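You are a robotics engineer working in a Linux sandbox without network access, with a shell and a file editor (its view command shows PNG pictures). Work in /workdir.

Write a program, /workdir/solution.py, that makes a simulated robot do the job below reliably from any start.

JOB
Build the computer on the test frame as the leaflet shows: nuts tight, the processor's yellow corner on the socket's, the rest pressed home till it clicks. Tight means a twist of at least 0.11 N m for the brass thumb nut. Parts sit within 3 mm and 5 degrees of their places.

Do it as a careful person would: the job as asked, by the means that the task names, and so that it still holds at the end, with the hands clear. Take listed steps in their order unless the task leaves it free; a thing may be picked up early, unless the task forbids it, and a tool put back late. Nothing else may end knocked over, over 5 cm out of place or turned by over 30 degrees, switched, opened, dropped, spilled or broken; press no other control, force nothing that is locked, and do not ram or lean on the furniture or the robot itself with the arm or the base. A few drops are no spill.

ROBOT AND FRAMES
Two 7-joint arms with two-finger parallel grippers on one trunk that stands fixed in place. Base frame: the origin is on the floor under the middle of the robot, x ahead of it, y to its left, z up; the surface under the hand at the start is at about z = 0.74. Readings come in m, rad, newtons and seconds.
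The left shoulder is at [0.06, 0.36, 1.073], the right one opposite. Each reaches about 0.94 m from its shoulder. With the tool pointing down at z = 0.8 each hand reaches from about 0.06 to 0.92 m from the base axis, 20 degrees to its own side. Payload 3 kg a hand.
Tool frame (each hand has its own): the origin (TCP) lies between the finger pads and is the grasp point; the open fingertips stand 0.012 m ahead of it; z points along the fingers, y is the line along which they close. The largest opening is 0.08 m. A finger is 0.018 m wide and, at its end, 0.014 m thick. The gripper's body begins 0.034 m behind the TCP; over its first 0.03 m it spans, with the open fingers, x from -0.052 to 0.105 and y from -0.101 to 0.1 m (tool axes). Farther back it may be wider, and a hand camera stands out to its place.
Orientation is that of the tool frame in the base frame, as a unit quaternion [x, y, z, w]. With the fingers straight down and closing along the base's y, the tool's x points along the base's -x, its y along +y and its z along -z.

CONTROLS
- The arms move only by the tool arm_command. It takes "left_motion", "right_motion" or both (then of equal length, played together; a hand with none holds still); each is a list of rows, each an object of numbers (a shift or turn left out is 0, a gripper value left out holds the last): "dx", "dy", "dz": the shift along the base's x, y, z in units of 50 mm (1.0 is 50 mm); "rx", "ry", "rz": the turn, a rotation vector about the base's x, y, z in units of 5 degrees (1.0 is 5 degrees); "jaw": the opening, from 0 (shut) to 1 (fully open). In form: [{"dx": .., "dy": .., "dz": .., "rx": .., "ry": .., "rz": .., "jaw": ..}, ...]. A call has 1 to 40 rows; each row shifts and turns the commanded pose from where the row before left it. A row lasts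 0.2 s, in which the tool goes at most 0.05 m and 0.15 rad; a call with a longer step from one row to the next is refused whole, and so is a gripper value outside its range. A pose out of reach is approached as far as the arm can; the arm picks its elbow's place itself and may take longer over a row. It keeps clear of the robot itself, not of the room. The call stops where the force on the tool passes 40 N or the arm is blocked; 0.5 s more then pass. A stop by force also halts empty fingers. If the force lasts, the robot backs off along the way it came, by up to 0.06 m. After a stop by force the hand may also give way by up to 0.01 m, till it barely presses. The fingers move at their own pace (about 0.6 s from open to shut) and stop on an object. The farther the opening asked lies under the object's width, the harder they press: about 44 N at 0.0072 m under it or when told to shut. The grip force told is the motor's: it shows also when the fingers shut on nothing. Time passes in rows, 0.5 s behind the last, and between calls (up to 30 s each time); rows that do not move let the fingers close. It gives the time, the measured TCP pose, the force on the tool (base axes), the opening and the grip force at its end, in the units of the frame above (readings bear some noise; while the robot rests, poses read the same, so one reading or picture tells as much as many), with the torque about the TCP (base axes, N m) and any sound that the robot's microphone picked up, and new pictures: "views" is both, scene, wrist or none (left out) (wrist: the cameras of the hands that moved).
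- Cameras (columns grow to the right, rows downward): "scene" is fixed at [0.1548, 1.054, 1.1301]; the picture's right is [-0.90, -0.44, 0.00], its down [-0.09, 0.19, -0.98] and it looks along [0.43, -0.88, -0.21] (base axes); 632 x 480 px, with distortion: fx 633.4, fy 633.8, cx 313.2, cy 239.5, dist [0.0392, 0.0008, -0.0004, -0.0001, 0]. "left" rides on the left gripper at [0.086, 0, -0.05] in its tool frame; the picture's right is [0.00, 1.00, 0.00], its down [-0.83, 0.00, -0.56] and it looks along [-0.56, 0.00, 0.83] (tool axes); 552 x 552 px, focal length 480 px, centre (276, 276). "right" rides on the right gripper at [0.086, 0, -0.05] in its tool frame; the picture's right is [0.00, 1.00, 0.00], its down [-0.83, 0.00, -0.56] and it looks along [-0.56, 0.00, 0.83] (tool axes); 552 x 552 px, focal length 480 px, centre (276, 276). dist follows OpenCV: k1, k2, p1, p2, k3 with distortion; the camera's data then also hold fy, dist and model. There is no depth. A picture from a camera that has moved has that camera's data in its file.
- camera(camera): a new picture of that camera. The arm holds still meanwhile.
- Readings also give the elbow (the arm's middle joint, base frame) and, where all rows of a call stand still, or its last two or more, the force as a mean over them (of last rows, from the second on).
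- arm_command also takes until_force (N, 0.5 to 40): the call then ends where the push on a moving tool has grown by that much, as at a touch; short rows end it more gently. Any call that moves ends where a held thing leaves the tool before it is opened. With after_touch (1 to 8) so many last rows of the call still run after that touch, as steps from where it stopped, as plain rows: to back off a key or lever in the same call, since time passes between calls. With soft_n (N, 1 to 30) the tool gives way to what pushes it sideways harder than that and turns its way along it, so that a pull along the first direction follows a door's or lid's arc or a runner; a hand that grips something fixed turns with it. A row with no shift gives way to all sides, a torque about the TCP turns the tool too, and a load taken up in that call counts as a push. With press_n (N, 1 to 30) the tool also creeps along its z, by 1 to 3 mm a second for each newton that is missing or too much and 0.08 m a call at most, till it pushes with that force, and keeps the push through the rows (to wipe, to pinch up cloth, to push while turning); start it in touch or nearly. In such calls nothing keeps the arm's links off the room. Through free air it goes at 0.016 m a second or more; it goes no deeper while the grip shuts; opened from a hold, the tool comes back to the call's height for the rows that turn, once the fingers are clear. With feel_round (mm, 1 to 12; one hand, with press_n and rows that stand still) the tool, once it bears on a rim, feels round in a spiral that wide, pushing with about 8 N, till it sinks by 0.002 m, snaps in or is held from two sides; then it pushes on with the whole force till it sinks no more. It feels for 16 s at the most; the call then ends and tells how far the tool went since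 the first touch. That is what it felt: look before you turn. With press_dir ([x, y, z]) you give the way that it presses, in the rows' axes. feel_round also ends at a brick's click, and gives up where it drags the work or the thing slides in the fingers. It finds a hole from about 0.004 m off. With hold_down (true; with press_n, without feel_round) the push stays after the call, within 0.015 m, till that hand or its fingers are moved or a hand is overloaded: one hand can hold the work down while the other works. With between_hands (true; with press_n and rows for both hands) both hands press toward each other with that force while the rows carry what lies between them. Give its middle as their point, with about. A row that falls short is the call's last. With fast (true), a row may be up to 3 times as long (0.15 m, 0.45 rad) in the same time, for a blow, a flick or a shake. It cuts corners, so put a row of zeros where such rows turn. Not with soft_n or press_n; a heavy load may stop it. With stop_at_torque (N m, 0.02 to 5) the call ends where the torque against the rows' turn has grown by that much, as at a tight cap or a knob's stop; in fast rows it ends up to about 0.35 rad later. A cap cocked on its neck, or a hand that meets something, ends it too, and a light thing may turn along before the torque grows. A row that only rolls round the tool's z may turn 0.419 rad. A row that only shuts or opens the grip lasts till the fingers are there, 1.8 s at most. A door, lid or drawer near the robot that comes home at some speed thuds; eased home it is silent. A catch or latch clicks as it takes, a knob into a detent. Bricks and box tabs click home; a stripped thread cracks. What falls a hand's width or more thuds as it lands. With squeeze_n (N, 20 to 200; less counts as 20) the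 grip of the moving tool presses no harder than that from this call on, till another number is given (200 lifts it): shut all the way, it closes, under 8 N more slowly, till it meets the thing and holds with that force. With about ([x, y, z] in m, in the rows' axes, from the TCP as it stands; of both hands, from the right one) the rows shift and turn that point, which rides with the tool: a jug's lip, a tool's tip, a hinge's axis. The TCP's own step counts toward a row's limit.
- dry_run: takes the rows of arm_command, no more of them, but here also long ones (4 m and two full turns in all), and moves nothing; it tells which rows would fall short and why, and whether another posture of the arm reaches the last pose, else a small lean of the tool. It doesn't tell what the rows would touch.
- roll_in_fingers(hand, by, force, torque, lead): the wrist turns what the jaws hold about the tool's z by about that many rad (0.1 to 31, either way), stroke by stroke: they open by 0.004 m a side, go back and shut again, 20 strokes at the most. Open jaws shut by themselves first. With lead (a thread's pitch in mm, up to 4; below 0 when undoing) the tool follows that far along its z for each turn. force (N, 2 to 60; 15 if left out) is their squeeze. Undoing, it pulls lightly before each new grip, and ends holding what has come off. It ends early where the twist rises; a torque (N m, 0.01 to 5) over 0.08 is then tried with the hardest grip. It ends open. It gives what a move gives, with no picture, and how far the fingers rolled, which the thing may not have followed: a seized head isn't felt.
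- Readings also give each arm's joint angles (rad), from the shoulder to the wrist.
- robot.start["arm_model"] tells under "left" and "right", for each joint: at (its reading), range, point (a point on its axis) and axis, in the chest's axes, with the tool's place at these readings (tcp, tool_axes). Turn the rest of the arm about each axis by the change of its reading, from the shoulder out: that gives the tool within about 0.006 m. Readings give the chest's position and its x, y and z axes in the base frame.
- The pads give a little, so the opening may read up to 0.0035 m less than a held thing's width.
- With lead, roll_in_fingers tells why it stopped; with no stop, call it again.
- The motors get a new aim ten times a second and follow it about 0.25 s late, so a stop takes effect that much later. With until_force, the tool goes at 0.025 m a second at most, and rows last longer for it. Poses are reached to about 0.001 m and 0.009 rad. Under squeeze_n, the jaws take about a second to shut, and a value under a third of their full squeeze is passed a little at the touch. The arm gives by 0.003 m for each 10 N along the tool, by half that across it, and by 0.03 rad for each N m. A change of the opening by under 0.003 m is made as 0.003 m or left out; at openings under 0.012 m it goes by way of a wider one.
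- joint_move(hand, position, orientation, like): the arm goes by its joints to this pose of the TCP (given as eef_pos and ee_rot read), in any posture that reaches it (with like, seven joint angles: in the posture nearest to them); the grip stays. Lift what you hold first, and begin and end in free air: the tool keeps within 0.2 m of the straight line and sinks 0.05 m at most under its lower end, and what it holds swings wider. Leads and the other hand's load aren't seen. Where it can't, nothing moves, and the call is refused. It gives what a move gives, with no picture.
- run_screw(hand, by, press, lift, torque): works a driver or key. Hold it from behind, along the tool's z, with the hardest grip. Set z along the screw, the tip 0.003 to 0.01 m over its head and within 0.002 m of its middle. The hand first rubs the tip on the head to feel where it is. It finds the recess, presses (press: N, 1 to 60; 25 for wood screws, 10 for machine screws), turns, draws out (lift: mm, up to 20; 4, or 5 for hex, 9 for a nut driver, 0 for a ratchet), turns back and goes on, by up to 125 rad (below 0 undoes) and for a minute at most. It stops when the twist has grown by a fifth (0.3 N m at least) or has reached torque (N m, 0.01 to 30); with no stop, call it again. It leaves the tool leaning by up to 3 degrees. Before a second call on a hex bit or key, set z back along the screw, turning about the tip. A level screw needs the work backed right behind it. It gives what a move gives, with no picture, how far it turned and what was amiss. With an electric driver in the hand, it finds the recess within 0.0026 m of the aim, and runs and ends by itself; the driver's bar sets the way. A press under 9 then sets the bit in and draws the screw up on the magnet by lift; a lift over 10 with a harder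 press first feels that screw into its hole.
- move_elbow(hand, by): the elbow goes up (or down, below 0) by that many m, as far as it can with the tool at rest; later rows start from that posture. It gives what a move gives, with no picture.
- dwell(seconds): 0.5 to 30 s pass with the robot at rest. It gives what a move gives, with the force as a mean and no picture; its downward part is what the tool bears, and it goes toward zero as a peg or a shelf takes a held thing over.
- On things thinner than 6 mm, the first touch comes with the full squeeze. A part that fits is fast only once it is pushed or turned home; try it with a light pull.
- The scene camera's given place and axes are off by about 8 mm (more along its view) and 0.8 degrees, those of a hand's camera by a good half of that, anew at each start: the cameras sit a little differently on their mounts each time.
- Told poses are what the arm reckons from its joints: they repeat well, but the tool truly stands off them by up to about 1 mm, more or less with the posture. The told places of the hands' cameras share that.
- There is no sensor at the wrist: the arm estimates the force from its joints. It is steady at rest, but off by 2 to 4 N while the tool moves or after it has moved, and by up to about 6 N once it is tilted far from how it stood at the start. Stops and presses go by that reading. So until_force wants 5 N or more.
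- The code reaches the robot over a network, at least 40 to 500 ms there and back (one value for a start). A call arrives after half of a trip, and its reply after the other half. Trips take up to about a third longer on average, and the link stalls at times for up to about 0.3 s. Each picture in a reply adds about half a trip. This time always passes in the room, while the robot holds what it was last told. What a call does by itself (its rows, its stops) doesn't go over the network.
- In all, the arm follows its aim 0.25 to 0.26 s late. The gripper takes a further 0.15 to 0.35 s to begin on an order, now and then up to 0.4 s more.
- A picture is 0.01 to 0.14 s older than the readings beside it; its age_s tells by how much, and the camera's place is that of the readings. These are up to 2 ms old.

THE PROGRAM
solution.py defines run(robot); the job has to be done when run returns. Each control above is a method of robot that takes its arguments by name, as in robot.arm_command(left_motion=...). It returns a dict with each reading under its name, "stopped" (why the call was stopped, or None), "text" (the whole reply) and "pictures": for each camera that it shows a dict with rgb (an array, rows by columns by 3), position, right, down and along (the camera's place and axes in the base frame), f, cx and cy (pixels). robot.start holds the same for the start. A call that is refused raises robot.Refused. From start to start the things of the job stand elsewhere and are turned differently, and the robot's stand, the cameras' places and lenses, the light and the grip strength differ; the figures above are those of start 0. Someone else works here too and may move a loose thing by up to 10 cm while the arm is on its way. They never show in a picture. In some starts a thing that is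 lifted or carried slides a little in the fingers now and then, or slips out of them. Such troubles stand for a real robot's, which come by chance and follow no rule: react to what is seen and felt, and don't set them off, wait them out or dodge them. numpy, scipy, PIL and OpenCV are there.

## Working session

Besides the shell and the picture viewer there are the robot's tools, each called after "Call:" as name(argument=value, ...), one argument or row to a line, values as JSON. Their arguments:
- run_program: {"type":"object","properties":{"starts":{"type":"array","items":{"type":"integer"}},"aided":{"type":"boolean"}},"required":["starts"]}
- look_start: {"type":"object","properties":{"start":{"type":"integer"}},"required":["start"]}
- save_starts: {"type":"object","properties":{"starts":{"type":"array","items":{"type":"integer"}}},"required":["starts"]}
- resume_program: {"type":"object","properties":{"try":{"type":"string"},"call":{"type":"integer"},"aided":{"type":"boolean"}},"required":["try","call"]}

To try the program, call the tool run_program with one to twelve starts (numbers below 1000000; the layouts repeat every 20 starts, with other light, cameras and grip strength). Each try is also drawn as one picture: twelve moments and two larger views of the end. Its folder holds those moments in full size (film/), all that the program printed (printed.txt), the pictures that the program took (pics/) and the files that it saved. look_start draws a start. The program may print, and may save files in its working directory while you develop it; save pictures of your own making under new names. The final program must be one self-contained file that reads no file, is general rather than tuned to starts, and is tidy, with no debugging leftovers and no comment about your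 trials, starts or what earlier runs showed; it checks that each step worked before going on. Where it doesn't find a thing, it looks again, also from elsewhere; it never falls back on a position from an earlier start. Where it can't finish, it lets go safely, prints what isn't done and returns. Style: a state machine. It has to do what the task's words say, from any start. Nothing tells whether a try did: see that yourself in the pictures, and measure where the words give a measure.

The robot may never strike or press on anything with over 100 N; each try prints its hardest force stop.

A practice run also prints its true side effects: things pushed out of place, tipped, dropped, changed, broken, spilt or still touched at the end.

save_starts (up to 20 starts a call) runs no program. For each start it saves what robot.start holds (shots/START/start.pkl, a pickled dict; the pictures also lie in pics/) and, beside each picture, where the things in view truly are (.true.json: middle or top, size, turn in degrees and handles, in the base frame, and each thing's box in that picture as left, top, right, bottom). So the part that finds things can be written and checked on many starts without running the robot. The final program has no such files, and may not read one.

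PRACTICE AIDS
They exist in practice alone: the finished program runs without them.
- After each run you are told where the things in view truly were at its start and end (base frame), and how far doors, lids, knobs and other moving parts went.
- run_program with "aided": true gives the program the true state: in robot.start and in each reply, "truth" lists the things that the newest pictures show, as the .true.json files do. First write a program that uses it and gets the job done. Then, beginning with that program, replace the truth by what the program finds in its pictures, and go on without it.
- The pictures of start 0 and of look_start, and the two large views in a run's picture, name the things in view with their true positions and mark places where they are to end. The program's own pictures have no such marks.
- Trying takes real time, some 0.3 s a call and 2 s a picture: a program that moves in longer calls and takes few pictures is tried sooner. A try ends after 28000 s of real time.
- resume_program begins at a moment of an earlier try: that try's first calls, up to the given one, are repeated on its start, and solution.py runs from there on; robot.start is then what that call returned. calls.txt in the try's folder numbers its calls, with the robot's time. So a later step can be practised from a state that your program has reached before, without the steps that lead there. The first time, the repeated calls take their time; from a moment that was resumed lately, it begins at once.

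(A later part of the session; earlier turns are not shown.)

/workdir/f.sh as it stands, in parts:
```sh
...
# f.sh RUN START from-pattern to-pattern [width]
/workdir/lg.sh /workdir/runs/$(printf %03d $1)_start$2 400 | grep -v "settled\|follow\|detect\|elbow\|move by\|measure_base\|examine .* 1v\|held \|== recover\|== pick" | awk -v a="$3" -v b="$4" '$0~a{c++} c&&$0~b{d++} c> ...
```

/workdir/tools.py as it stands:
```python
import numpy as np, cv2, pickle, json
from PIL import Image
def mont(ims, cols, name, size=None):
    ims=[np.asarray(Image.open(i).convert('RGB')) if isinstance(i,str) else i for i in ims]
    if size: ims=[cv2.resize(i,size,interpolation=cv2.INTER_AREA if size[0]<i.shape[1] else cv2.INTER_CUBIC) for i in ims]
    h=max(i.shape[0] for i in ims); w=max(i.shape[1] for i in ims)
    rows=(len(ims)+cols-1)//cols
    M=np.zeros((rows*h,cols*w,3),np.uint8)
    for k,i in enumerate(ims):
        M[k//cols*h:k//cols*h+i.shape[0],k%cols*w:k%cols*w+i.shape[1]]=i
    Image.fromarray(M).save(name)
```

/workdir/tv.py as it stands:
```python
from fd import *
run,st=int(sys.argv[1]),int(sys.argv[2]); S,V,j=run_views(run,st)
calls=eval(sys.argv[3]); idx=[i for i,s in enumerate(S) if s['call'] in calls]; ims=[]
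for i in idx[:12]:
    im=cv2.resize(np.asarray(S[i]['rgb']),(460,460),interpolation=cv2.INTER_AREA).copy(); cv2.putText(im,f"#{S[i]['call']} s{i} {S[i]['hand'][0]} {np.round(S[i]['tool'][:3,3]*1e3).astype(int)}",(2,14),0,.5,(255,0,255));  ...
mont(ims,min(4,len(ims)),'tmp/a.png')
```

```bash
cd /workdir && sed -n '1152,1235p' runs/041_start211/log.txt | grep -v "settled\|follow\|elbow" | cut -c1-240
```

```text
DROPPED graphics card 0.29
!! TROUBLE insert TEST DROP
== recover:graphics card try 1 real 8374 call 765
== find:graphics card try 1 real 8374 call 765
#766 t=2305 r arm_ motion=4 | 531.2 -216.7 980.6 ypr 80.5 0.0 0.2 F [0.6, 0.7, -2.6] T [0.22, 0.14, -0.07] w 28.8/0
#767 t=2311 r arm_ motion=20 | 584.1 -238.9 980.4 ypr -0.4 34.1 -0.3 F [-1.7, 0.9, -0.3] T [0.15, 0.15, -0.06] w 80.1/0
#768 shot 232 right find:graphics card
    detect graphics card [] 1.0s
#769 t=2316 r arm_ motion=6 | 561.4 -238.9 964.0 ypr -0.1 28.4 -0.0 F [-1.3, -1.2, -0.8] T [0.29, 0.1, -0.09] w 80.1/0
#770 shot 233 right find:graphics card
#771 t=2320 r arm_ motion=10 | 490.2 -258.0 957.9 ypr 20.0 8.0 0.0 F [0.6, 2.7, -1.7] T [-0.08, 0.22, 0.07] w 80.1/0
#772 shot 234 right find:graphics card
#773 t=2324 r arm_ motion=10 | 489.6 -221.1 958.0 ypr -20.2 8.1 -0.1 F [1.4, 0.2, -1.4] T [0.33, 0.2, 0.15] w 80.1/0
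#774 shot 235 right find:graphics card
    track 3 [[ 487. -232.  760.] t90 0.58] [[ 485. -248.  760.] t89 0.27] [[ 491. -199.  764.] t88 0.22] [[ 483. -250.  793.] t90 0.21] [[ 487. -224.  795.] t90 0.21] [[ 487. -221.  813.] t91 0.19] 83s []
#775 t=2358 r arm_ motion=12 | 520.2 -232.5 864.3 ypr -0.3 28.2 -0.1 F [-0.8, -0.5, -1.3] T [0.22, 0.29, 0.08] w 80.1/0
#776 shot 236 right find:graphics card
#777 t=2360 r arm_ motion=2 | 520.0 -232.4 868.9 ypr -0.3 28.1 -0.1 F [-0.5, 1.0, -3.2] T [0.2, 0.37, -0.02] w 80.1/0
#778 t=2363 r arm_ motion=10 | 482.2 -233.9 869.6 ypr 20.0 8.1 0.0 F [0.7, 1.5, -1.8] T [0.1, 0.22, 0.04] w 80.1/0
#779 shot 237 right find:graphics card
#780 t=2367 r arm_ motion=10 | 482.4 -230.5 869.1 ypr -19.7 8.2 -0.2 F [-1.6, 0.6, -0.3] T [0.2, 0.02, 0.12] w 80.1/0
#781 shot 238 right find:graphics card
    track 6 [[ 487. -232.  760.] t89 0.55] [[ 484. -249.  761.] t88 0.26] [[ 493. -200.  759.] t93 0.23] [[ 457. -260.  789.] t89 0.16] [[ 488. -228.  763.] t59 0.15] [[ 482. -224.  777.] t93 0.15] 73s []
== pick:graphics card try 1 real 8568 call 781
#782 t=2401 r arm_ motion=12 | 419.6 -393.7 979.7 ypr -0.2 0.3 0.2 F [-0.7, 0.9, -2.5] T [0.14, 0.11, 0.06] w 80.1/0
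#783 t=2406 l arm_ motion=19 | 418.8 34.1 902.4 ypr -90.8 12.3 -0.1 F [-0.4, -0.6, 0.4] T [0.02, -0.06, 0.05] w 80.1/0
#784 shot 239 left pick:graphics card
#785 t=2408 l arm_ motion=2 | 418.7 34.2 902.4 ypr -90.8 12.3 -0.1 F [-0.6, -0.7, 0.5] T [0.01, -0.07, 0.03] w 80.1/0
#786 t=2410 l arm_ motion=8 | 519.7 33.7 902.5 ypr -90.8 12.3 -0.1 F [0.3, -0.7, 0.0] T [-0.1, 0.05, 0.03] w 80.1/0
#787 shot 240 left pick:graphics card
    measure_base base 2v 0.49/0.47 @ 504.90 24.27 764.95 / -91.08 0.03 -0.07 d -0.76 0.72 -0.65 / 0.03 0.07 -0.13 0.9s
    measure_base base 2v 0.50/0.47 @ 504.87 24.26 764.87 / -91.11 0.06 -0.09 d -0.03 -0.01 -0.08 / 0.03 0.03 -0.03 0.2s
#788 t=2417 l arm_ motion=19 | 432.0 448.4 980.0 ypr 0.3 0.2 -0.3 F [-0.5, -1.1, 0.1] T [0.16, -0.1, 0.06] w 80.1/0
#789 t=2423 r arm_ motion=21 | 526.4 -279.4 840.8 ypr 81.0 -20.8 0.7 F [-1.7, -1.0, -1.3] T [0.4, -0.1, 0.02] w 72.0/0
#790 shot 241 right pick:graphics card
    examine graphics card 1v 0.46 @ 523.15 -236.91 759.06 / -98.31 1.03 89.29 d -0.08 0.94 -0.46 / 0.09 -0.05 0.43 0.6s
#791 t=2427 r arm_ motion=7 | 478.2 -287.7 818.7 ypr 81.0 -20.8 0.7 F [0.0, -0.3, 0.0] T [0.2, 0.17, 0.04] w 72.0/0
#792 shot 242 right pick:graphics card
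    examine graphics card 2v 0.44/0.41 @ 523.31 -236.91 759.41 / -98.40 0.96 89.37 d 0.16 0.00 0.36 / -0.08 -0.08 -0.09 0.2s
    examine graphics card 2v 0.45/0.43 @ 523.33 -236.81 759.45 / -98.41 0.99 89.41 d 0.02 0.11 0.03 / 0.03 -0.05 -0.01 0.2s
#793 t=2430 r arm_ motion=2 | 478.8 -287.1 809.6 ypr 81.3 -20.8 0.9 F [-0.3, 1.4, -1.6] T [0.09, 0.03, 0.01] w 72.0/0
#794 t=2432 r arm_ motion=9 _force=7 | 478.9 -287.1 773.9 ypr 81.3 -20.8 0.9 F [0.2, 1.8, 0.2] T [-0.05, 0.09, 0.17] w 72.0/0
#795 t=2434 r arm_ motion=1 | 478.8 -287.2 773.9 ypr 81.3 -20.8 0.9 F [-0.3, 1.8, 0.4] T [-0.05, 0.02, 0.14] w 59.1/30
#796 shot 243 right pick:graphics card
    grip -0.12 0.40 0.10 / -0.07 -0.14 0.39 380
#797 t=2437 r arm_ motion=6 | 478.7 -287.1 793.7 ypr 81.4 -20.5 0.9 F [0.2, -0.5, -4.4] T [0.36, 0.07, -0.15] w 59.1/31
    plan graphics card 1.60 right hold 55.96 15.00 37.25 / 160.00 0.00 90.00 open 71.9 yaw 81 | 0.29 left hold 0.00 -0.20 60.00 / 0.00 0.00 0.00 open 29.0 yaw -160 | 0.71 left hold 0.00 -0.20 60.00 / 0.00 0.00 0.00 open 29.0 yaw -91
== hand_over:graphics card try 1 real 8605 call 797
#798 t=2443 r arm_ motion=22 | 345.7 -6.1 977.4 ypr 0.5 0.5 0.2 F [0.8, -0.7, -3.6] T [0.24, 0.22, 0.05] w 59.1/30
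#799 t=2447 r arm_ motion=17 | 346.3 -6.2 976.4 ypr 0.5 -0.2 89.7 F [1.6, -1.1, -5.4] T [0.57, 0.18, -0.05] w 59.1/31
#800 shot 244 right hand_over:graphics card
    held -1.18 0.49 1.11 / 0.61 14.26 0.11 0.46
#801 t=2450 l arm_ motion=4 | 432.1 448.0 1070.0 ypr 0.3 0.2 -0.3 F [-0.1, -0.5, 1.1] T [0.03, 0.04, 0.06] w 80.1/0
#802 t=2457 l arm_ motion=24 | 365.8 81.5 1069.4 ypr -145.0 0.4 0.7 F [-0.1, 0.2, 0.1] T [0.05, 0.16, 0.03] w 29.4/0
#803 shot 245 left hand_over:graphics card
    examine graphics card 1v 0.16 @ 392.25 33.53 941.81 / -151.51 0.06 0.58 d 6.96 -5.22 2.82 / 0.00 -0.09 -6.25 1.6s
#804 t=2462 l arm_ motion=7 | 384.6 39.3 1044.8 ypr -145.0 0.4 0.4 F [-0.3, -1.2, 0.0] T [0.21, 0.01, 0.16] w 29.4/0
#805 shot 246 left hand_over:graphics card
    examine graphics card 2v 0.13/0.13 @ 390.60 30.80 937.71 / -151.62 0.08 0.55 d -1.64 -2.73 -4.10 / 0.04 0.00 -0.11 0.2s
    examine graphics card 2v 0.16/0.14 @ 392.81 25.75 937.73 / -152.38 0.01 0.61 d 2.21 -5.05 0.02 / -0.09 0.03 -0.76 0.3s
!! TROUBLE hand_over the graphics card is not where it was
== recover:graphics card try 2 real 8628 call 805
    plan graphics card 1.60 right hold 55.96 15.00 37.25 / 160.00 0.00 90.00 open 71.9 yaw 81 | 0.29 left hold 0.00 -0.20 60.00 / 0.00 0.00 0.00 open 29.0 yaw -160 | 0.71 left hold 0.00 -0.20 60.00 / 0.00 0.00 0.00 open 29.0 yaw -91
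== hand_over:graphics card try 2 real 8628 call 805
#806 t=2469 l arm_ motion=25 | 420.8 413.4 979.6 ypr 0.3 0.3 -0.1 F [-0.2, -1.0, 0.3] T [-0.02, 0.04, 0.16] w 29.4/0
#807 t=2474 r arm_ motion=19 | 344.9 -6.7 976.0 ypr -14.0 0.1 -0.0 F [-0.5, 0.1, -3.3] T [0.23, 0.17, 0.07] w 59.1/31
#808 t=2478 r arm_ motion=17 | 344.5 -6.4 976.8 ypr -13.8 -0.1 90.3 F [-1.5, -1.3, -5.8] T [0.56, 0.17, -0.45] w 59.1/31
#809 shot 247 right hand_over:graphics card
    held -1.26 0.53 1.47 / 0.67 14.36 0.12 0.4
#810 t=2481 l arm_ motion=4 | 420.9 413.1 1070.7 ypr 0.3 0.2 -0.1 F [-0.6, -0.8, -0.1] T [0.09, -0.02, -0.04] w 29.4/0
#811 t=2487 l arm_ motion=25 | 386.3 75.3 1070.7 ypr -159.3 0.5 0.1 F [-0.1, -0.4, 0.3] T [0.09, 0.11, -0.01] w 29.4/0
#812 shot 248 left hand_over:graphics card
    examine graphics card 1v 0.13 @ 394.84 23.54 940.68 / -162.69 -0.16 0.28 d 1.64 -4.66 0.80 / 0.03 0.05 -3.24 1.8s
!! TROUBLE hand_over the graphics card is not where it was
== recover:graphics card try 3 real 8649 call 812
== set_aside:graphics card try 3 real 8649 call 812
!! TROUBLE set_aside there is no place to lay the graphics card down
== recover:graphics card try 4 real 8651 call 812
    plan graphics card 1.60 right hold 55.96 15.00 37.25 / 160.00 0.00 90.00 open 71.9 yaw 81 | 0.29 left hold 0.00 -0.20 60.00 / 0.00 0.00 0.00 open 29.0 yaw -160 | 0.71 left hold 0.00 -0.20 60.00 / 0.00 0.00 0.00 open 29.0 yaw -91
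== hand_over:graphics card try 4 real 8651 call 812
#813 t=2498 l arm_ motion=27 | 420.4 413.6 980.5 ypr 0.1 0.3 -0.3 F [-0.1, 0.1, -0.2] T [0.02, 0.09, 0.06] w 29.4/0
#814 t=2502 r arm_ motion=17 | 344.7 -6.2 977.0 ypr -14.5 0.1 0.2 F [1.3, 1.8, -3.0] T [0.05, 0.37, 0.08] w 59.1/31
```

```bash
cd /workdir && cat fd.py | head -40; OMP_NUM_THREADS=1 python3 tv.py 41 211 "[790,792,796,800,803,805,809,812]"
```

```text
from dev import *
from tools import *
def draw(view,bodies,zoom=2,crop=None,others=(),at=None):
    im=cv2.resize(view.rgb,None,fx=zoom,fy=zoom,interpolation=cv2.INTER_CUBIC); allp=[]
    for b in bodies:
        P=apply(b.pose,b.shape.points); s=view.sees(P,list(bodies)+list(others)); u=(view.project(P[s])+0.5)*zoom-0.5; allp.append(u)
        for x,y in u: cv2.circle(im,(int(round(x*16)),int(round(y*16))),14,(255,0,255),-1,cv2.LINE_AA,4)
    if crop:
        u=np.concatenate(allp); c=((u.min(0)+u.max(0))/2).astype(int) if len(u) else np.array([int(276*zoom)]*2)
        if at is not None: c=((view.project(np.array([at]))[0]+.5)*zoom).astype(int)
        c=np.clip(c,crop//2,int(552*zoom)-crop//2); im=im[c[1]-crop//2:c[1]+crop//2,c[0]-crop//2:c[0]+crop//2]
    return im
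src=open('/workdir/fitdims.py').read(); exec(src[src.index('def dims'):])
```

View /workdir/tmp/a.png

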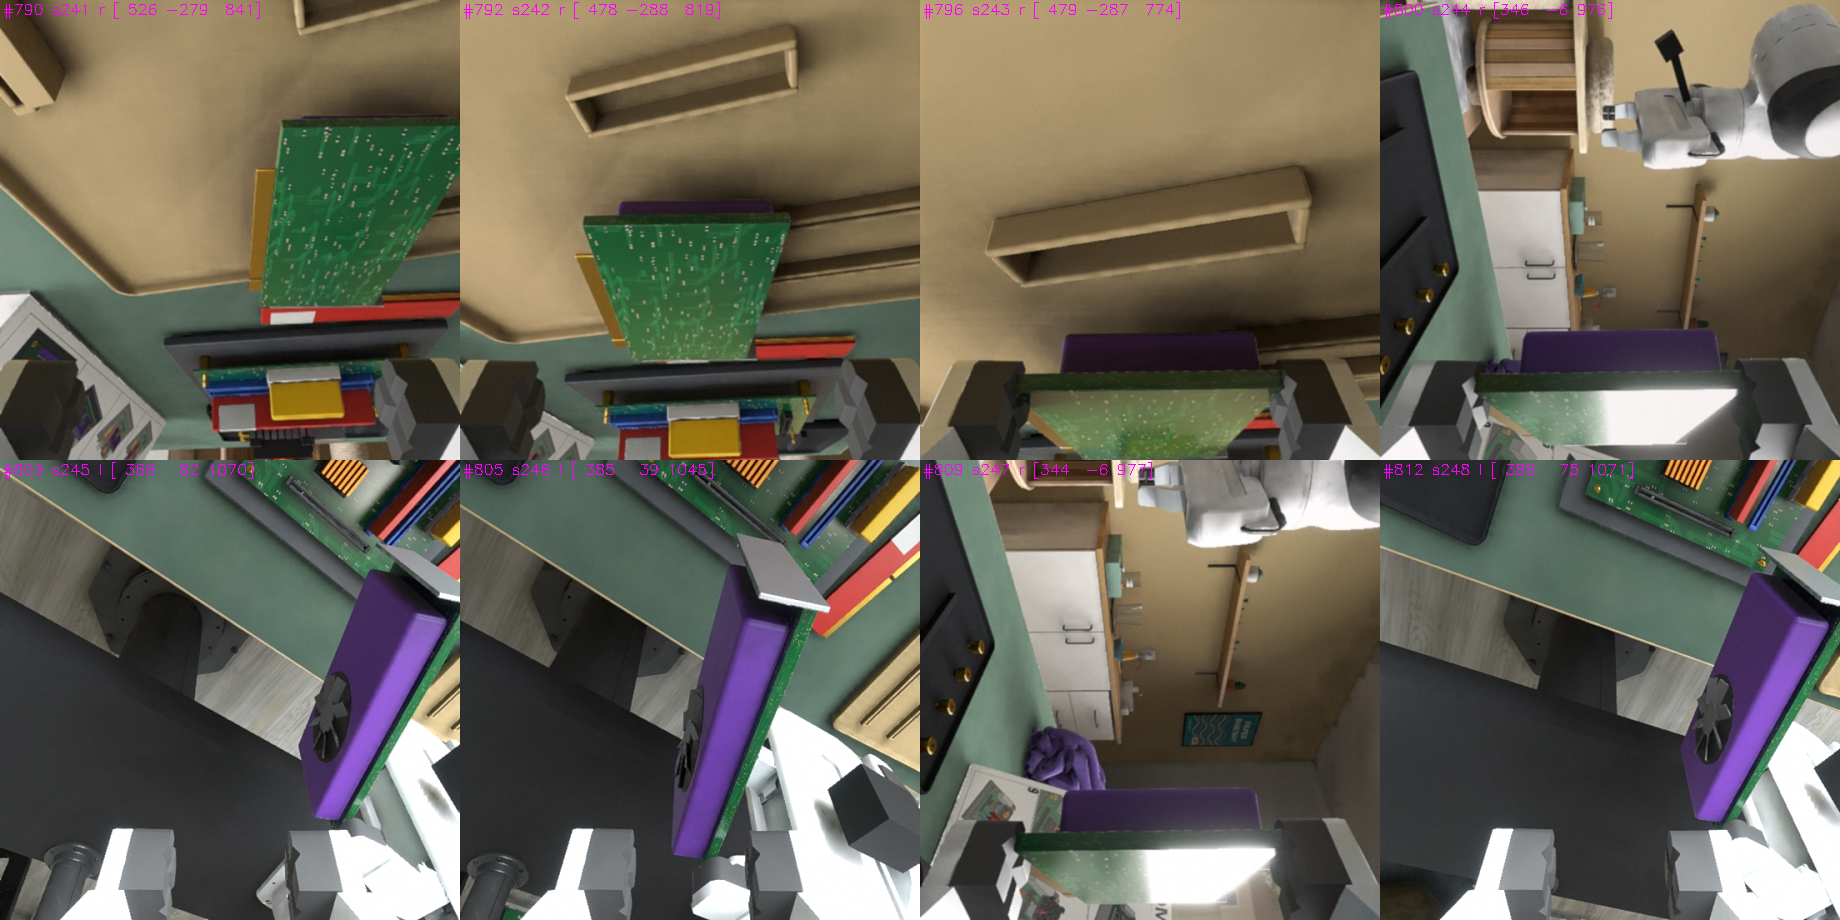

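```bash
cd /workdir && sed -n '184,410p' runs/041_start202/log.txt | grep -v "settled\|follow\|elbow\|measure_base\|arm_ motion=[0-9]* |.* w 7[89]\|arm_ motion=[0-9]* |.* w 80" | sed -E 's/ T \[[^]]*\]//' | cut -c1-250
```

```text
DROPPED processor 0.41
!! TROUBLE insert TEST DROP
== recover:processor try 1 real 301 call 119
== find:processor try 1 real 301 call 119
#120 t=264 r arm_ motion=5 | 549.3 -110.4 980.0 ypr 82.5 -0.2 0.0 F [0.0, 2.0, 0.9] w 48.1/0
#122 shot 39 right find:processor
    detect processor [('552.13 -131.13 752.80 / -97.02 0.00 0.00', 0.26)] 1.1s
#124 shot 40 right find:processor
#126 shot 41 right find:processor
#129 shot 42 right find:processor
    track 3 [[ 552. -132.  751.] t25 0.65] [[546.   7. 780.] t163 0.36] [[565. -15. 820.] t121 0.35] [[564. -15. 823.] t120 0.35] [[587. -33. 788.] t121 0.33] [[549.   7. 775.] t169 0.34] 521s []
#131 shot 43 right find:processor
#134 shot 44 right find:processor
#136 shot 45 right find:processor
    track 6 [[ 552. -132.  752.] t26 0.60] [[ 586. -130.  748.] t155 0.29] [[ 587. -128.  745.] t161 0.27] [[ 589. -128.  744.] t165 0.25] [[ 590. -128.  743.] t163 0.00] [[ 590. -128.  743.] t163 0.00] 115s []
== pick:processor try 1 real 987 call 136
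#139 shot 46 right pick:processor
#141 shot 47 right pick:processor
#142 t=368 r arm_ motion=12 | 515.7 -64.4 802.9 ypr 83.5 25.6 1.2 F [0.2, 1.7, 0.3] w 48.8/0
#143 shot 48 right pick:processor
    examine processor 1v 0.43 @ 551.83 -133.12 749.17 / -96.38 -25.65 -1.16 d -0.00 0.19 0.12 / 0.00 0.06 -0.01 0.7s
#144 t=370 r arm_ motion=2 | 515.7 -64.4 804.9 ypr 83.5 25.4 1.2 F [0.4, 1.7, -0.6] w 48.8/0
#145 t=372 r arm_ motion=7 | 553.3 -127.4 805.4 ypr 83.4 25.8 1.0 F [-2.2, 2.9, 0.2] w 48.8/0
#146 shot 49 right pick:processor
    examine processor 2v 0.46/0.45 @ 551.75 -133.07 749.19 / -96.28 -25.79 -1.25 d -0.08 0.06 0.02 / -0.12 0.09 0.06 0.3s
    examine processor 2v 0.47/0.45 @ 551.74 -133.09 749.19 / -96.20 -25.91 -1.31 d -0.02 -0.02 -0.00 / -0.12 0.07 0.05 0.4s
#147 t=374 r arm_ motion=2 | 553.5 -127.2 795.3 ypr 83.6 26.1 1.3 F [-0.2, 2.4, 1.0] w 48.8/0
#148 t=377 r arm_ motion=8 _force=7 | 553.2 -127.8 760.8 ypr 83.6 26.1 1.3 F [-0.9, 2.9, 1.4] w 48.8/0
#149 t=378 r arm_ motion=1 | 553.4 -127.8 760.4 ypr 83.6 26.1 1.3 F [-1.3, 3.4, 0.1] w 36.3/39
#150 shot 50 right pick:processor
    grip -0.01 -0.20 0.08 / -0.02 -0.20 -0.37 341
#151 t=381 r arm_ motion=6 | 552.5 -127.5 780.0 ypr 83.6 26.1 1.3 F [-1.0, 2.3, -0.7] w 28.9/39
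    plan processor 1.03 right hold 0.00 0.00 12.40 / 180.00 0.00 0.00 open 49.4 yaw 83 | none | 1.27 right hold 0.00 0.00 12.40 / 180.00 0.00 0.00 open 49.4 yaw 109
== insert:processor try 1 real 1034 call 151
#152 t=384 r arm_ motion=13 | 601.5 64.7 829.4 ypr 108.3 0.2 0.0 F [-1.6, 0.4, 0.7] w 28.9/39
#153 shot 51 right insert:processor
!! TROUBLE insert the processor has slipped out
== recover:processor try 2 real 1038 call 153
== find:processor try 2 real 1038 call 153
#154 t=390 r arm_ motion=22 | 499.4 -355.5 979.8 ypr 0.0 0.3 0.2 F [0.3, 1.7, 1.5] w 28.9/39
#156 shot 52 left find:processor
    detect processor [] 4.1s
#158 shot 53 left find:processor
#160 shot 54 left find:processor
#163 shot 55 left find:processor
    track 3 [[548.  15. 776.] t173 0.38] [[548.  15. 776.] t173 0.38] [[591.  95. 780.] t122 0.34] [[591.  94. 781.] t123 0.33] [[603.  31. 799.] t120 0.31] [[612.  34. 772.] t133 0.25] 533s []
#164 t=440 r arm_ motion=7 | 499.6 -404.9 980.1 ypr -0.1 -0.0 -0.1 F [-0.6, 2.6, 1.3] w 28.9/39
#166 shot 56 left find:processor
#169 shot 57 left find:processor
#171 shot 58 left find:processor
    track 6 [[549.  15. 775.] t176 0.40] [[549.  15. 775.] t176 0.40] [[548.  16. 779.] t151 0.33] [[550.  12. 770.] t179 0.33] [[550.  12. 770.] t179 0.33] [[548.  16. 775.] t155 0.27] 130s []
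== pick:processor try 2 real 1778 call 171
#174 shot 59 left pick:processor
#177 shot 60 left pick:processor
#179 t=503 r arm_ motion=26 | 483.5 65.3 825.5 ypr 107.8 34.3 -1.3 F [-0.7, 3.0, 0.5] w 50.7/0 heard: thud
#180 shot 61 right pick:processor
    examine processor 1v 0.42 @ 548.86 12.81 780.60 / 18.61 -1.13 175.89 d 0.19 -2.30 3.69 / 0.02 0.01 0.02 1.2s
#181 t=505 r arm_ motion=2 | 483.7 65.2 833.4 ypr 107.7 34.3 -1.3 F [-0.2, 3.9, 1.3] w 50.7/0
#182 t=507 r arm_ motion=8 | 551.1 5.4 834.1 ypr 107.7 34.3 -1.3 F [-0.1, 3.0, -0.1] w 50.7/0
#183 shot 62 right pick:processor
    examine processor 2v 0.39/0.35 @ 548.49 12.96 781.08 / 18.67 -1.11 175.92 d -0.36 0.16 0.49 / 0.02 0.03 0.06 0.3s
    examine processor 2v 0.39/0.35 @ 548.49 12.96 781.10 / 18.63 -1.09 175.94 d -0.00 0.00 0.01 / 0.02 0.02 -0.04 0.3s
#184 t=509 r arm_ motion=2 | 550.2 3.8 828.1 ypr 107.8 34.3 -1.3 F [-0.3, 2.9, -0.4] w 50.7/0
#185 t=511 r arm_ motion=8 _force=7 | 551.5 3.4 793.2 ypr 107.7 34.3 -1.5 F [-0.8, 2.6, 2.3] w 50.7/0
#186 t=513 r arm_ motion=1 | 551.4 3.3 793.1 ypr 107.7 34.3 -1.3 F [-0.5, 2.5, 2.1] w 0.0/30
#187 shot 63 right pick:processor
!! TROUBLE pick the fingers did not get the processor
== recover:processor try 3 real 1840 call 187
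#188 t=515 r arm_ motion=1 | 551.4 3.3 793.1 ypr 107.7 34.3 -1.3 F [-0.7, 2.2, 2.3] w 8.1/0
#189 t=517 r arm_ motion=6 | 550.9 3.3 832.9 ypr 107.7 34.3 -1.3 F [-0.7, 3.2, 1.0] w 8.1/0
== find:processor try 3 real 1842 call 189
#190 t=522 r arm_ motion=26 | 499.7 -407.0 980.2 ypr -0.3 0.0 0.1 F [-0.8, 2.3, 1.1] w 8.1/0
#192 shot 64 left find:processor
#194 shot 65 left find:processor
#196 shot 66 left find:processor
#199 shot 67 left find:processor
    track 3 [[512.   2. 790.] t91 0.36] [[512.   2. 790.] t91 0.36] [[549.  16. 773.] t158 0.35] [[548.  14. 807.] t149 0.33] [[550.  13. 773.] t142 0.34] [[591.  97. 780.] t121 0.32] 485s []
#201 shot 68 left find:processor
#204 shot 69 left find:processor
#206 shot 70 left find:processor
    track 6 [[549.  15. 771.] t158 0.36] [[549.  15. 771.] t158 0.36] [[549.  15. 771.] t158 0.36] [[551.  11. 767.] t179 0.34] [[551.  11. 767.] t179 0.33] [[546.  14. 775.] t178 0.29] 98s []
== pick:processor try 3 real 2477 call 206
#208 t=621 r arm_ motion=25 | 566.4 84.7 831.0 ypr 108.0 21.4 -5.3 F [-1.2, 3.0, 1.8] w 50.0/0
#209 shot 71 right pick:processor
    examine processor 1v 0.21 @ 554.75 11.44 773.42 / 106.72 21.40 174.78 d 5.90 -4.72 0.10 / 0.01 0.00 -1.57 0.5s
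#210 t=623 r arm_ motion=2 | 566.6 84.4 833.3 ypr 108.0 21.4 -5.3 F [-0.5, 2.7, -0.1] w 50.0/0
#211 t=625 r arm_ motion=8 | 548.1 3.4 833.8 ypr 108.0 21.4 -5.3 F [-0.5, 2.4, 1.4] w 50.0/0
#212 shot 72 right pick:processor
    examine processor 2v 0.20/0.16 @ 554.72 11.39 773.42 / 106.54 21.39 174.76 d -0.03 -0.05 0.00 / 0.01 -0.01 -0.18 0.2s
    examine processor 2v 0.22/0.19 @ 558.75 15.30 773.68 / 106.99 21.36 174.76 d 4.03 3.91 0.27 / 0.03 0.01 0.45 0.3s
!! TROUBLE pick the processor is not where it was
== recover:processor try 4 real 2503 call 212
== find:processor try 4 real 2503 call 212
#213 t=632 r arm_ motion=25 | 500.1 -404.5 980.1 ypr -0.2 -0.1 -0.1 F [-1.1, 3.4, 1.0] w 50.0/0
#215 shot 73 left find:processor
#217 shot 74 left find:processor
#219 shot 75 left find:processor
#221 shot 76 left find:processor
    track 3 [[501.  44. 783.] t92 0.36] [[547.  15. 776.] t156 0.38] [[547.  15. 776.] t156 0.38] [[590.  96. 781.] t118 0.31] [[591.  96. 782.] t118 0.30] [[523.  23. 796.] t90 0.21] 414s []
#223 shot 77 left find:processor
#226 shot 78 left find:processor
#228 shot 79 left find:processor
    track 6 [[549.  16. 777.] t154 0.37] [[547.  14. 775.] t158 0.36] [[550.  14. 778.] t146 0.32] [[539.  40. 772.] t174 0.29] [[548.  19. 785.] t117 0.27] 76s []
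== pick:processor try 4 real 3041 call 228
#231 shot 80 right pick:processor
#234 shot 81 right pick:processor
#237 t=748 l arm_ motion=22 | 607.0 -23.2 837.1 ypr -68.3 19.0 4.2 F [1.3, -1.7, 0.8] w 50.7/0
#238 shot 82 left pick:processor
    examine processor 1v 0.26 @ 552.92 14.20 782.27 / 18.66 -3.86 154.74 d 3.99 -2.13 3.62 / -0.00 0.02 -1.32 1.0s
#239 t=750 l arm_ motion=2 | 606.7 -22.9 839.4 ypr -68.3 19.0 4.2 F [1.2, 0.3, -0.5] w 50.7/0
#240 t=752 l arm_ motion=7 | 548.0 7.8 840.1 ypr -68.2 18.9 4.1 F [1.6, 0.0, 0.5] w 50.7/0
#241 shot 83 left pick:processor
    examine processor 2v 0.32/0.18 @ 550.56 12.60 771.01 / 19.92 -3.85 154.74 d -2.36 -1.60 -11.26 / -0.01 0.01 1.26 0.2s
    examine processor 2v 0.34/0.18 @ 550.48 12.75 771.34 / 20.33 -3.84 154.74 d -0.08 0.15 0.33 / -0.01 0.01 0.41 0.3s
#242 t=754 l arm_ motion=4 | 555.3 2.7 819.6 ypr -72.6 30.7 -1.7 F [0.8, -0.5, 0.0] w 50.7/0
#243 t=757 l arm_ motion=9 _force=7 | 554.9 2.7 787.4 ypr -72.6 30.7 -1.7 F [2.2, -1.4, 0.9] w 50.7/0 stopped in row 9 (left hand): the force on the tool changed by as much as was asked; the commanded pose now lies on the row's line, as far along as 
!! TROUBLE pick the fingers met something on their way to the processor
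== recover:processor try 5 real 3103 call 243
#244 t=758 l arm_ motion=1 | 554.9 2.7 787.4 ypr -72.6 30.7 -1.7 F [1.3, -1.2, 0.2] w 58.8/0
#245 t=760 l arm_ motion=5 | 555.5 3.3 826.7 ypr -72.6 30.7 -1.7 F [0.9, -1.7, -0.6] w 58.8/0
== find:processor try 5 real 3106 call 245
#246 t=761 l arm_ motion=5 | 556.3 3.3 979.7 ypr -72.6 30.7 -1.7 F [1.7, -1.4, -0.3] w 58.8/0
#248 shot 84 left find:processor
#250 shot 85 left find:processor
#252 shot 86 left find:processor
#255 shot 87 left find:processor
    track 3 [[549.  15. 776.] t153 0.38] [[511.   2. 791.] t93 0.34] [[547.  14. 775.] t150 0.37] [[548.  14. 807.] t149 0.35] [[587.  92. 781.] t126 0.36] [[589.  95. 782.] t118 0.31] 502s []
#257 shot 88 left find:processor
#260 shot 89 left find:processor
#262 shot 90 left find:processor
    track 6 [[545.  13. 775.] t149 0.33] [[550.  15. 776.] t152 0.28] [[550.  14. 772.] t166 0.25] [[551.  11. 767.] t178 0.23] [[551.  11. 767.] t178 0.23] [[545.  14. 773.] t171 0.22] 136s []
== pick:processor try 5 real 3791 call 262
#264 t=855 l join sition=[0.4996, 0.4852951102774881, 0.98015] like=[-0.577718301809648, -0.152, 0.3, 2.487, 0.2, 0.8, -0.27771830180964785] tation=[0.0, 1.0, 0.0, 0.0] | 499.6 485.5 980.3 ypr -0.0 0.2 -0.2 F [0.7, -1.1, 0.3] w 79.9/0
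#265 t=861 r arm_ motion=26 | 566.7 90.6 825.8 ypr 108.3 30.6 -1.0 F [-1.4, 3.4, 1.6] w 50.0/0
#266 shot 91 right pick:processor
    examine processor 1v 0.27 @ 544.98 13.93 776.51 / -71.31 -30.57 -179.20 d 0.05 -0.02 -0.29 / 0.00 0.00 0.16 0.3s
#267 t=863 r arm_ motion=2 | 566.7 90.6 838.0 ypr 108.2 30.6 -1.0 F [0.4, 3.1, 0.9] w 50.0/0
#268 t=866 r arm_ motion=8 | 547.1 4.6 837.2 ypr 108.2 30.6 -1.0 F [-1.0, 3.9, 0.8] w 50.0/0
#269 shot 92 right pick:processor
    examine processor 2v 0.22/0.17 @ 545.15 13.93 776.62 / -71.29 -30.57 -179.21 d 0.16 0.00 0.11 / 0.00 0.00 0.02 0.2s
    examine processor 2v 0.31/0.28 @ 546.80 9.91 776.61 / -71.47 -30.45 -179.22 d 1.65 -4.03 -0.01 / 0.11 0.05 -0.19 0.3s
#270 t=868 r arm_ motion=2 | 550.3 0.6 827.8 ypr 108.2 30.6 -1.0 F [-0.4, 3.5, 1.3] w 50.0/0
#271 t=868 r arm_ motion=2 | 549.6 0.2 827.1 ypr 108.2 30.6 -1.0 F [-0.2, 3.2, 0.8] w 50.0/0
#272 t=871 r arm_ motion=8 _force=7 | 549.0 0.3 792.3 ypr 108.2 30.6 -1.0 F [0.5, 3.5, 1.4] w 50.0/0
#273 t=872 r arm_ motion=2 | 549.1 0.2 792.4 ypr 108.2 30.6 -1.0 F [0.6, 3.6, 1.4] w 50.0/0
#274 t=873 r arm_ motion=2 | 550.0 1.1 792.1 ypr 108.2 30.6 -1.0 F [-0.1, 3.3, 1.9] w 50.0/0
#275 t=874 r arm_ motion=1 | 550.0 1.1 792.1 ypr 108.2 30.6 -1.0 F [0.1, 3.1, 2.1] w 0.0/30
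#276 shot 93 right pick:processor
!! TROUBLE pick the fingers did not get the processor
== recover:processor try 6 real 3839 call 276
#277 t=876 r arm_ motion=1 | 550.0 1.1 792.1 ypr 108.2 30.6 -1.0 F [-0.3, 3.0, 1.8] w 8.1/0
#278 t=878 r arm_ motion=6 | 549.6 0.3 831.9 ypr 108.2 30.6 -1.0 F [-0.2, 1.9, 0.3] w 8.1/0
== find:processor try 6 real 3842 call 278
#279 t=884 r arm_ motion=26 | 499.1 -411.5 980.4 ypr -0.3 0.2 -0.1 F [-0.6, 1.9, 1.0] w 8.1/0
```

```bash
cd /workdir && sed -n '176,425p' runs/041_start203/log.txt | grep -v "settled\|follow\|elbow\|measure_base\|shot \|examine .* 1v\|== recover\|arm_ motion=[0-9]* |.* w 7[89]\|arm_ motion=[0-9]* |.* w 80" | sed -E 's/ T \[[^]]*\]//; s/ d [-0-9. /]+s$//' | cut -c1-200 | awk '/^#/ && !/_force|w 0.0|w 2[0-9]\.|w 3[0-9]\.|press/ {next} {print}'
```

```text
#115 t=262 r arm_ motion=1 | 386.3 -349.6 764.5 ypr 89.2 0.0 0.0 F [-0.9, 1.9, -0.4] w 36.3/33
    grip -0.28 0.03 -0.20 / -0.16 0.01 0.10 335
#117 t=265 r arm_ motion=6 | 386.7 -349.8 784.4 ypr 89.2 0.0 0.0 F [-2.0, 1.4, -2.9] w 36.3/33
    plan processor 0.37 right hold 0.00 0.00 12.40 / 180.00 0.00 0.00 open 49.4 yaw 89 | none | 1.16 right hold 0.00 0.00 12.40 / 180.00 0.00 0.00 open 49.4 yaw 102
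== insert:processor try 0 real 303 call 117
!! TROUBLE insert the right hand was stopped on its way
== find:processor try 1 real 308 call 118
#119 t=270 r arm_ motion=5 | 500.1 -42.2 980.1 ypr 101.9 0.0 -0.3 F [-1.1, 0.0, 1.0] w 0.0/24
    detect processor [] 0.5s
    track 3 [[501. -49. 773.] t4 0.67] [[493. -10. 781.] t119 0.42] [[493. -10. 781.] t119 0.42] [[443. -89. 770.] t175 0.41] [[469. -86. 814.] t89 0.29] 507s []
    track 6 [[501. -49. 773.] t5 0.60] [[443. -88. 770.] t179 0.38] [[485. -12. 782.] t119 0.37] [[485. -12. 782.] t119 0.37] [[485. -12. 782.] t119 0.37] [[495.  -9. 779.] t122 0.35] 112s []
== pick:processor try 1 real 977 call 134
    examine processor 2v 0.50/0.43 @ 501.46 -49.07 770.17 / -73.81 -4.74 -0.58
    examine processor 2v 0.52/0.46 @ 501.43 -49.13 770.13 / -73.90 -4.86 -0.51
#147 t=386 l arm_ motion=9 _force=7 | 501.5 -48.4 783.1 ypr -74.0 -4.5 -0.5 F [0.8, 0.1, 0.9] w 44.9/0
#148 t=388 l arm_ motion=1 | 501.9 -48.6 783.8 ypr -74.0 -4.7 -0.3 F [-0.7, 0.3, 3.1] w 36.3/33
    grip 0.78 0.15 1.26 / 0.01 -0.16 0.16 347
#150 t=390 l arm_ motion=6 | 502.0 -48.0 802.7 ypr -74.0 -4.6 -0.4 F [0.5, 0.9, -1.5] w 36.3/33
    plan processor 1.91 left hold 0.00 0.00 12.40 / 0.00 0.00 0.00 open 45.4 yaw -74 | none | 1.23 left hold 0.00 0.00 12.40 / 0.00 0.00 0.00 open 49.4 yaw -78
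== insert:processor try 1 real 1030 call 150
#151 t=391 l arm_ motion=7 | 501.3 -46.5 829.3 ypr -75.0 -3.1 -0.2 F [0.9, 0.7, -1.0] w 0.0/23 stopped in row 3 (left hand): the held thing left the tool; the commanded pose is now the measured one
!! TROUBLE insert the left hand was stopped on its way
== find:processor try 2 real 1031 call 151
#152 t=396 l arm_ motion=19 | 500.5 374.0 980.0 ypr -0.3 0.2 0.2 F [-0.2, -0.5, -1.4] w 0.0/24
    detect processor [] 1.8s
    track 3 [[502. -49. 773.] t4 0.67] [[443. -89. 770.] t178 0.43] [[492. -10. 781.] t119 0.40] [[492. -10. 781.] t119 0.40] [[438. -84. 777.] t174 0.35] [[404. -47. 768.] t116 0.00] 521s []
    track 6 [[502. -49. 773.] t5 0.60] [[443. -89. 770.] t179 0.43] [[494. -10. 781.] t119 0.37] [[485. -12. 781.] t119 0.38] [[485. -12. 781.] t119 0.38] [[483. -12. 781.] t119 0.37] 124s []
== pick:processor try 2 real 1728 call 168
#175 t=499 l arm_ motion=7 | 499.6 422.2 980.5 ypr 0.0 0.1 0.0 F [0.7, -2.2, -0.5] w 0.0/23
    examine processor 2v 0.55/0.54 @ 501.57 -49.05 769.69 / -73.95 -4.57 -0.70
    examine processor 2v 0.56/0.54 @ 501.57 -49.04 769.70 / -73.95 -4.63 -0.62
#181 t=510 r arm_ motion=9 _force=7 | 501.0 -47.6 781.6 ypr 105.6 4.3 0.6 F [-0.6, -0.3, 0.8] w 49.0/0
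#182 t=512 r arm_ motion=1 | 501.6 -47.3 785.0 ypr 105.9 4.7 0.5 F [-0.8, 0.3, 1.0] w 28.8/33 stopped in row 1 (right hand): the held thing left the tool; the commanded pose is now the measured one
!! TROUBLE pick the fingers did not get the processor
#184 t=514 r arm_ motion=1 | 501.7 -47.2 785.0 ypr 105.9 4.5 0.5 F [-0.4, 0.2, -0.1] w 36.8/0
#185 t=516 r arm_ motion=6 | 501.9 -47.8 824.9 ypr 105.9 4.5 0.5 F [-0.2, -0.3, -1.1] w 36.8/0
== find:processor try 3 real 1781 call 185
#186 t=517 r arm_ motion=5 | 502.3 -47.0 979.8 ypr 105.9 4.5 0.5 F [-1.7, 0.8, -1.5] w 36.8/0
    track 3 [[503. -48. 773.] t4 0.63] [[493. -10. 782.] t119 0.39] [[492. -10. 780.] t119 0.34] [[440. -90. 770.] t163 0.22] [[470. -87. 816.] t90 0.22] [[475. -89. 807.] t95 0.14] 478s []
    track 6 [[503. -48. 773.] t5 0.59] [[493. -10. 781.] t119 0.38] [[493. -11. 782.] t125 0.36] [[483. -12. 781.] t118 0.37] [[494. -10. 780.] t119 0.31] [[492. -10. 780.] t119 0.31] 130s []
== pick:processor try 3 real 2431 call 201
    examine processor 2v 0.55/0.54 @ 503.11 -48.32 769.76 / -74.36 -4.52 -0.57
    examine processor 2v 0.56/0.54 @ 503.11 -48.32 769.78 / -74.31 -4.59 -0.53
#212 t=628 r arm_ motion=8 _force=7 | 502.6 -46.9 782.1 ypr 105.7 4.6 0.6 F [-1.4, 0.4, 0.2] w 45.6/0
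#213 t=630 r arm_ motion=1 | 503.1 -46.5 784.8 ypr 105.6 4.6 0.2 F [-2.1, 1.2, 6.4] w 28.8/34
!! TROUBLE pick the fingers did not get the processor
#215 t=633 r arm_ motion=1 | 503.2 -46.5 785.0 ypr 105.6 4.5 0.3 F [-0.6, 0.7, 0.1] w 37.0/0
#216 t=634 r arm_ motion=6 | 503.0 -47.1 821.9 ypr 105.5 4.5 0.3 F [0.1, 0.8, -0.2] w 37.0/0
== find:processor try 4 real 2473 call 216
#217 t=636 r arm_ motion=5 | 502.5 -47.2 979.7 ypr 105.6 4.6 0.2 F [0.9, 0.5, -1.0] w 37.0/0
    track 3 [[502. -49. 773.] t4 0.66] [[494. -10. 781.] t119 0.39] [[494. -10. 781.] t119 0.39] [[ 452. -108.  794.] t120 0.27] [[500. -79. 810.] t100 0.25] 383s []
    track 6 [[502. -49. 773.] t5 0.60] [[444. -88. 770.] t179 0.41] [[493. -10. 780.] t119 0.38] [[486. -11. 780.] t119 0.36] [[486. -11. 780.] t119 0.36] [[501. -50. 775.] t17 0.31] 100s []
== pick:processor try 4 real 3000 call 233
    examine processor 2v 0.60/0.57 @ 502.10 -49.25 769.75 / -75.25 -4.65 -0.64
    examine processor 2v 0.60/0.58 @ 502.10 -49.26 769.77 / -75.26 -4.71 -0.56
#245 t=749 r arm_ motion=9 _force=7 | 502.2 -47.5 781.9 ypr 104.6 4.8 0.6 F [-1.5, 0.1, 0.4] w 45.8/0
!! TROUBLE pick the fingers did not get the processor
== find:processor try 5 real 3050 call 250
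    track 3 [[505. -48. 773.] t4 0.66] [[505. -49. 774.] t18 0.39] [[439. -84. 778.] t176 0.35] [[485. -11. 781.] t119 0.35] [[443. -85. 772.] t178 0.34] [[493. -11. 779.] t125 0.36] 480s []
    track 6 [[505. -48. 773.] t5 0.60] [[472. -49. 768.] t162 0.32] [[486. -13. 782.] t125 0.31] [[444. -88. 768.] t174 0.31] [[495.  -9. 779.] t120 0.31] [[471. -49. 769.] t171 0.29] 136s []
== pick:processor try 5 real 3718 call 266
    examine processor 2v 0.59/0.57 @ 504.88 -48.33 770.12 / -75.47 -5.10 0.28
    examine processor 2v 0.60/0.57 @ 504.88 -48.35 770.16 / -75.50 -5.13 0.33
#277 t=868 r arm_ motion=8 _force=7 | 504.6 -46.7 783.8 ypr 104.7 5.0 -0.3 F [-0.3, 0.3, 1.6] w 45.8/0 stopped in row 8 (right hand): the force on the tool changed by as much as was asked; the command
#278 t=870 r arm_ motion=1 | 504.5 -46.7 783.7 ypr 104.7 5.0 -0.3 F [-0.7, 0.2, 1.3] w 36.3/32
    grip 0.47 0.05 1.24 / 0.18 0.11 -0.28 378
#280 t=873 r arm_ motion=6 | 505.0 -46.5 804.1 ypr 104.7 5.0 -0.3 F [0.8, 0.0, 0.1] w 36.3/33
    plan processor 2.57 right hold 0.00 0.00 12.40 / 180.00 0.00 0.00 open 45.4 yaw 105 | none | 1.72 right hold 0.00 0.00 12.40 / 180.00 0.00 0.00 open 49.4 yaw 102
== insert:processor try 5 real 3766 call 280
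#281 t=875 r arm_ motion=7 | 501.6 -41.1 828.6 ypr 101.6 0.2 0.1 F [-0.6, 0.8, -0.7] w 36.3/33
    held 0.47 0.05 1.24 / 0.18 0.11 -0.28 0.69
#283 t=878 r arm_ motion=8 _force=7 | 501.7 -40.4 797.5 ypr 101.6 0.2 0.1 F [1.0, 1.4, -0.5] w 36.3/33
    held 0.47 0.05 1.24 / 0.18 0.11 -0.28 0.69
    insert base 3v 0.58/0.51 @ 483.97 -65.23 764.57 / -78.05 0.07 -0.08
#285 t=880 r arm_ motion=2 | 501.9 -40.9 789.1 ypr 101.6 0.2 0.1 F [0.1, 1.2, 0.3] w 36.3/34
```

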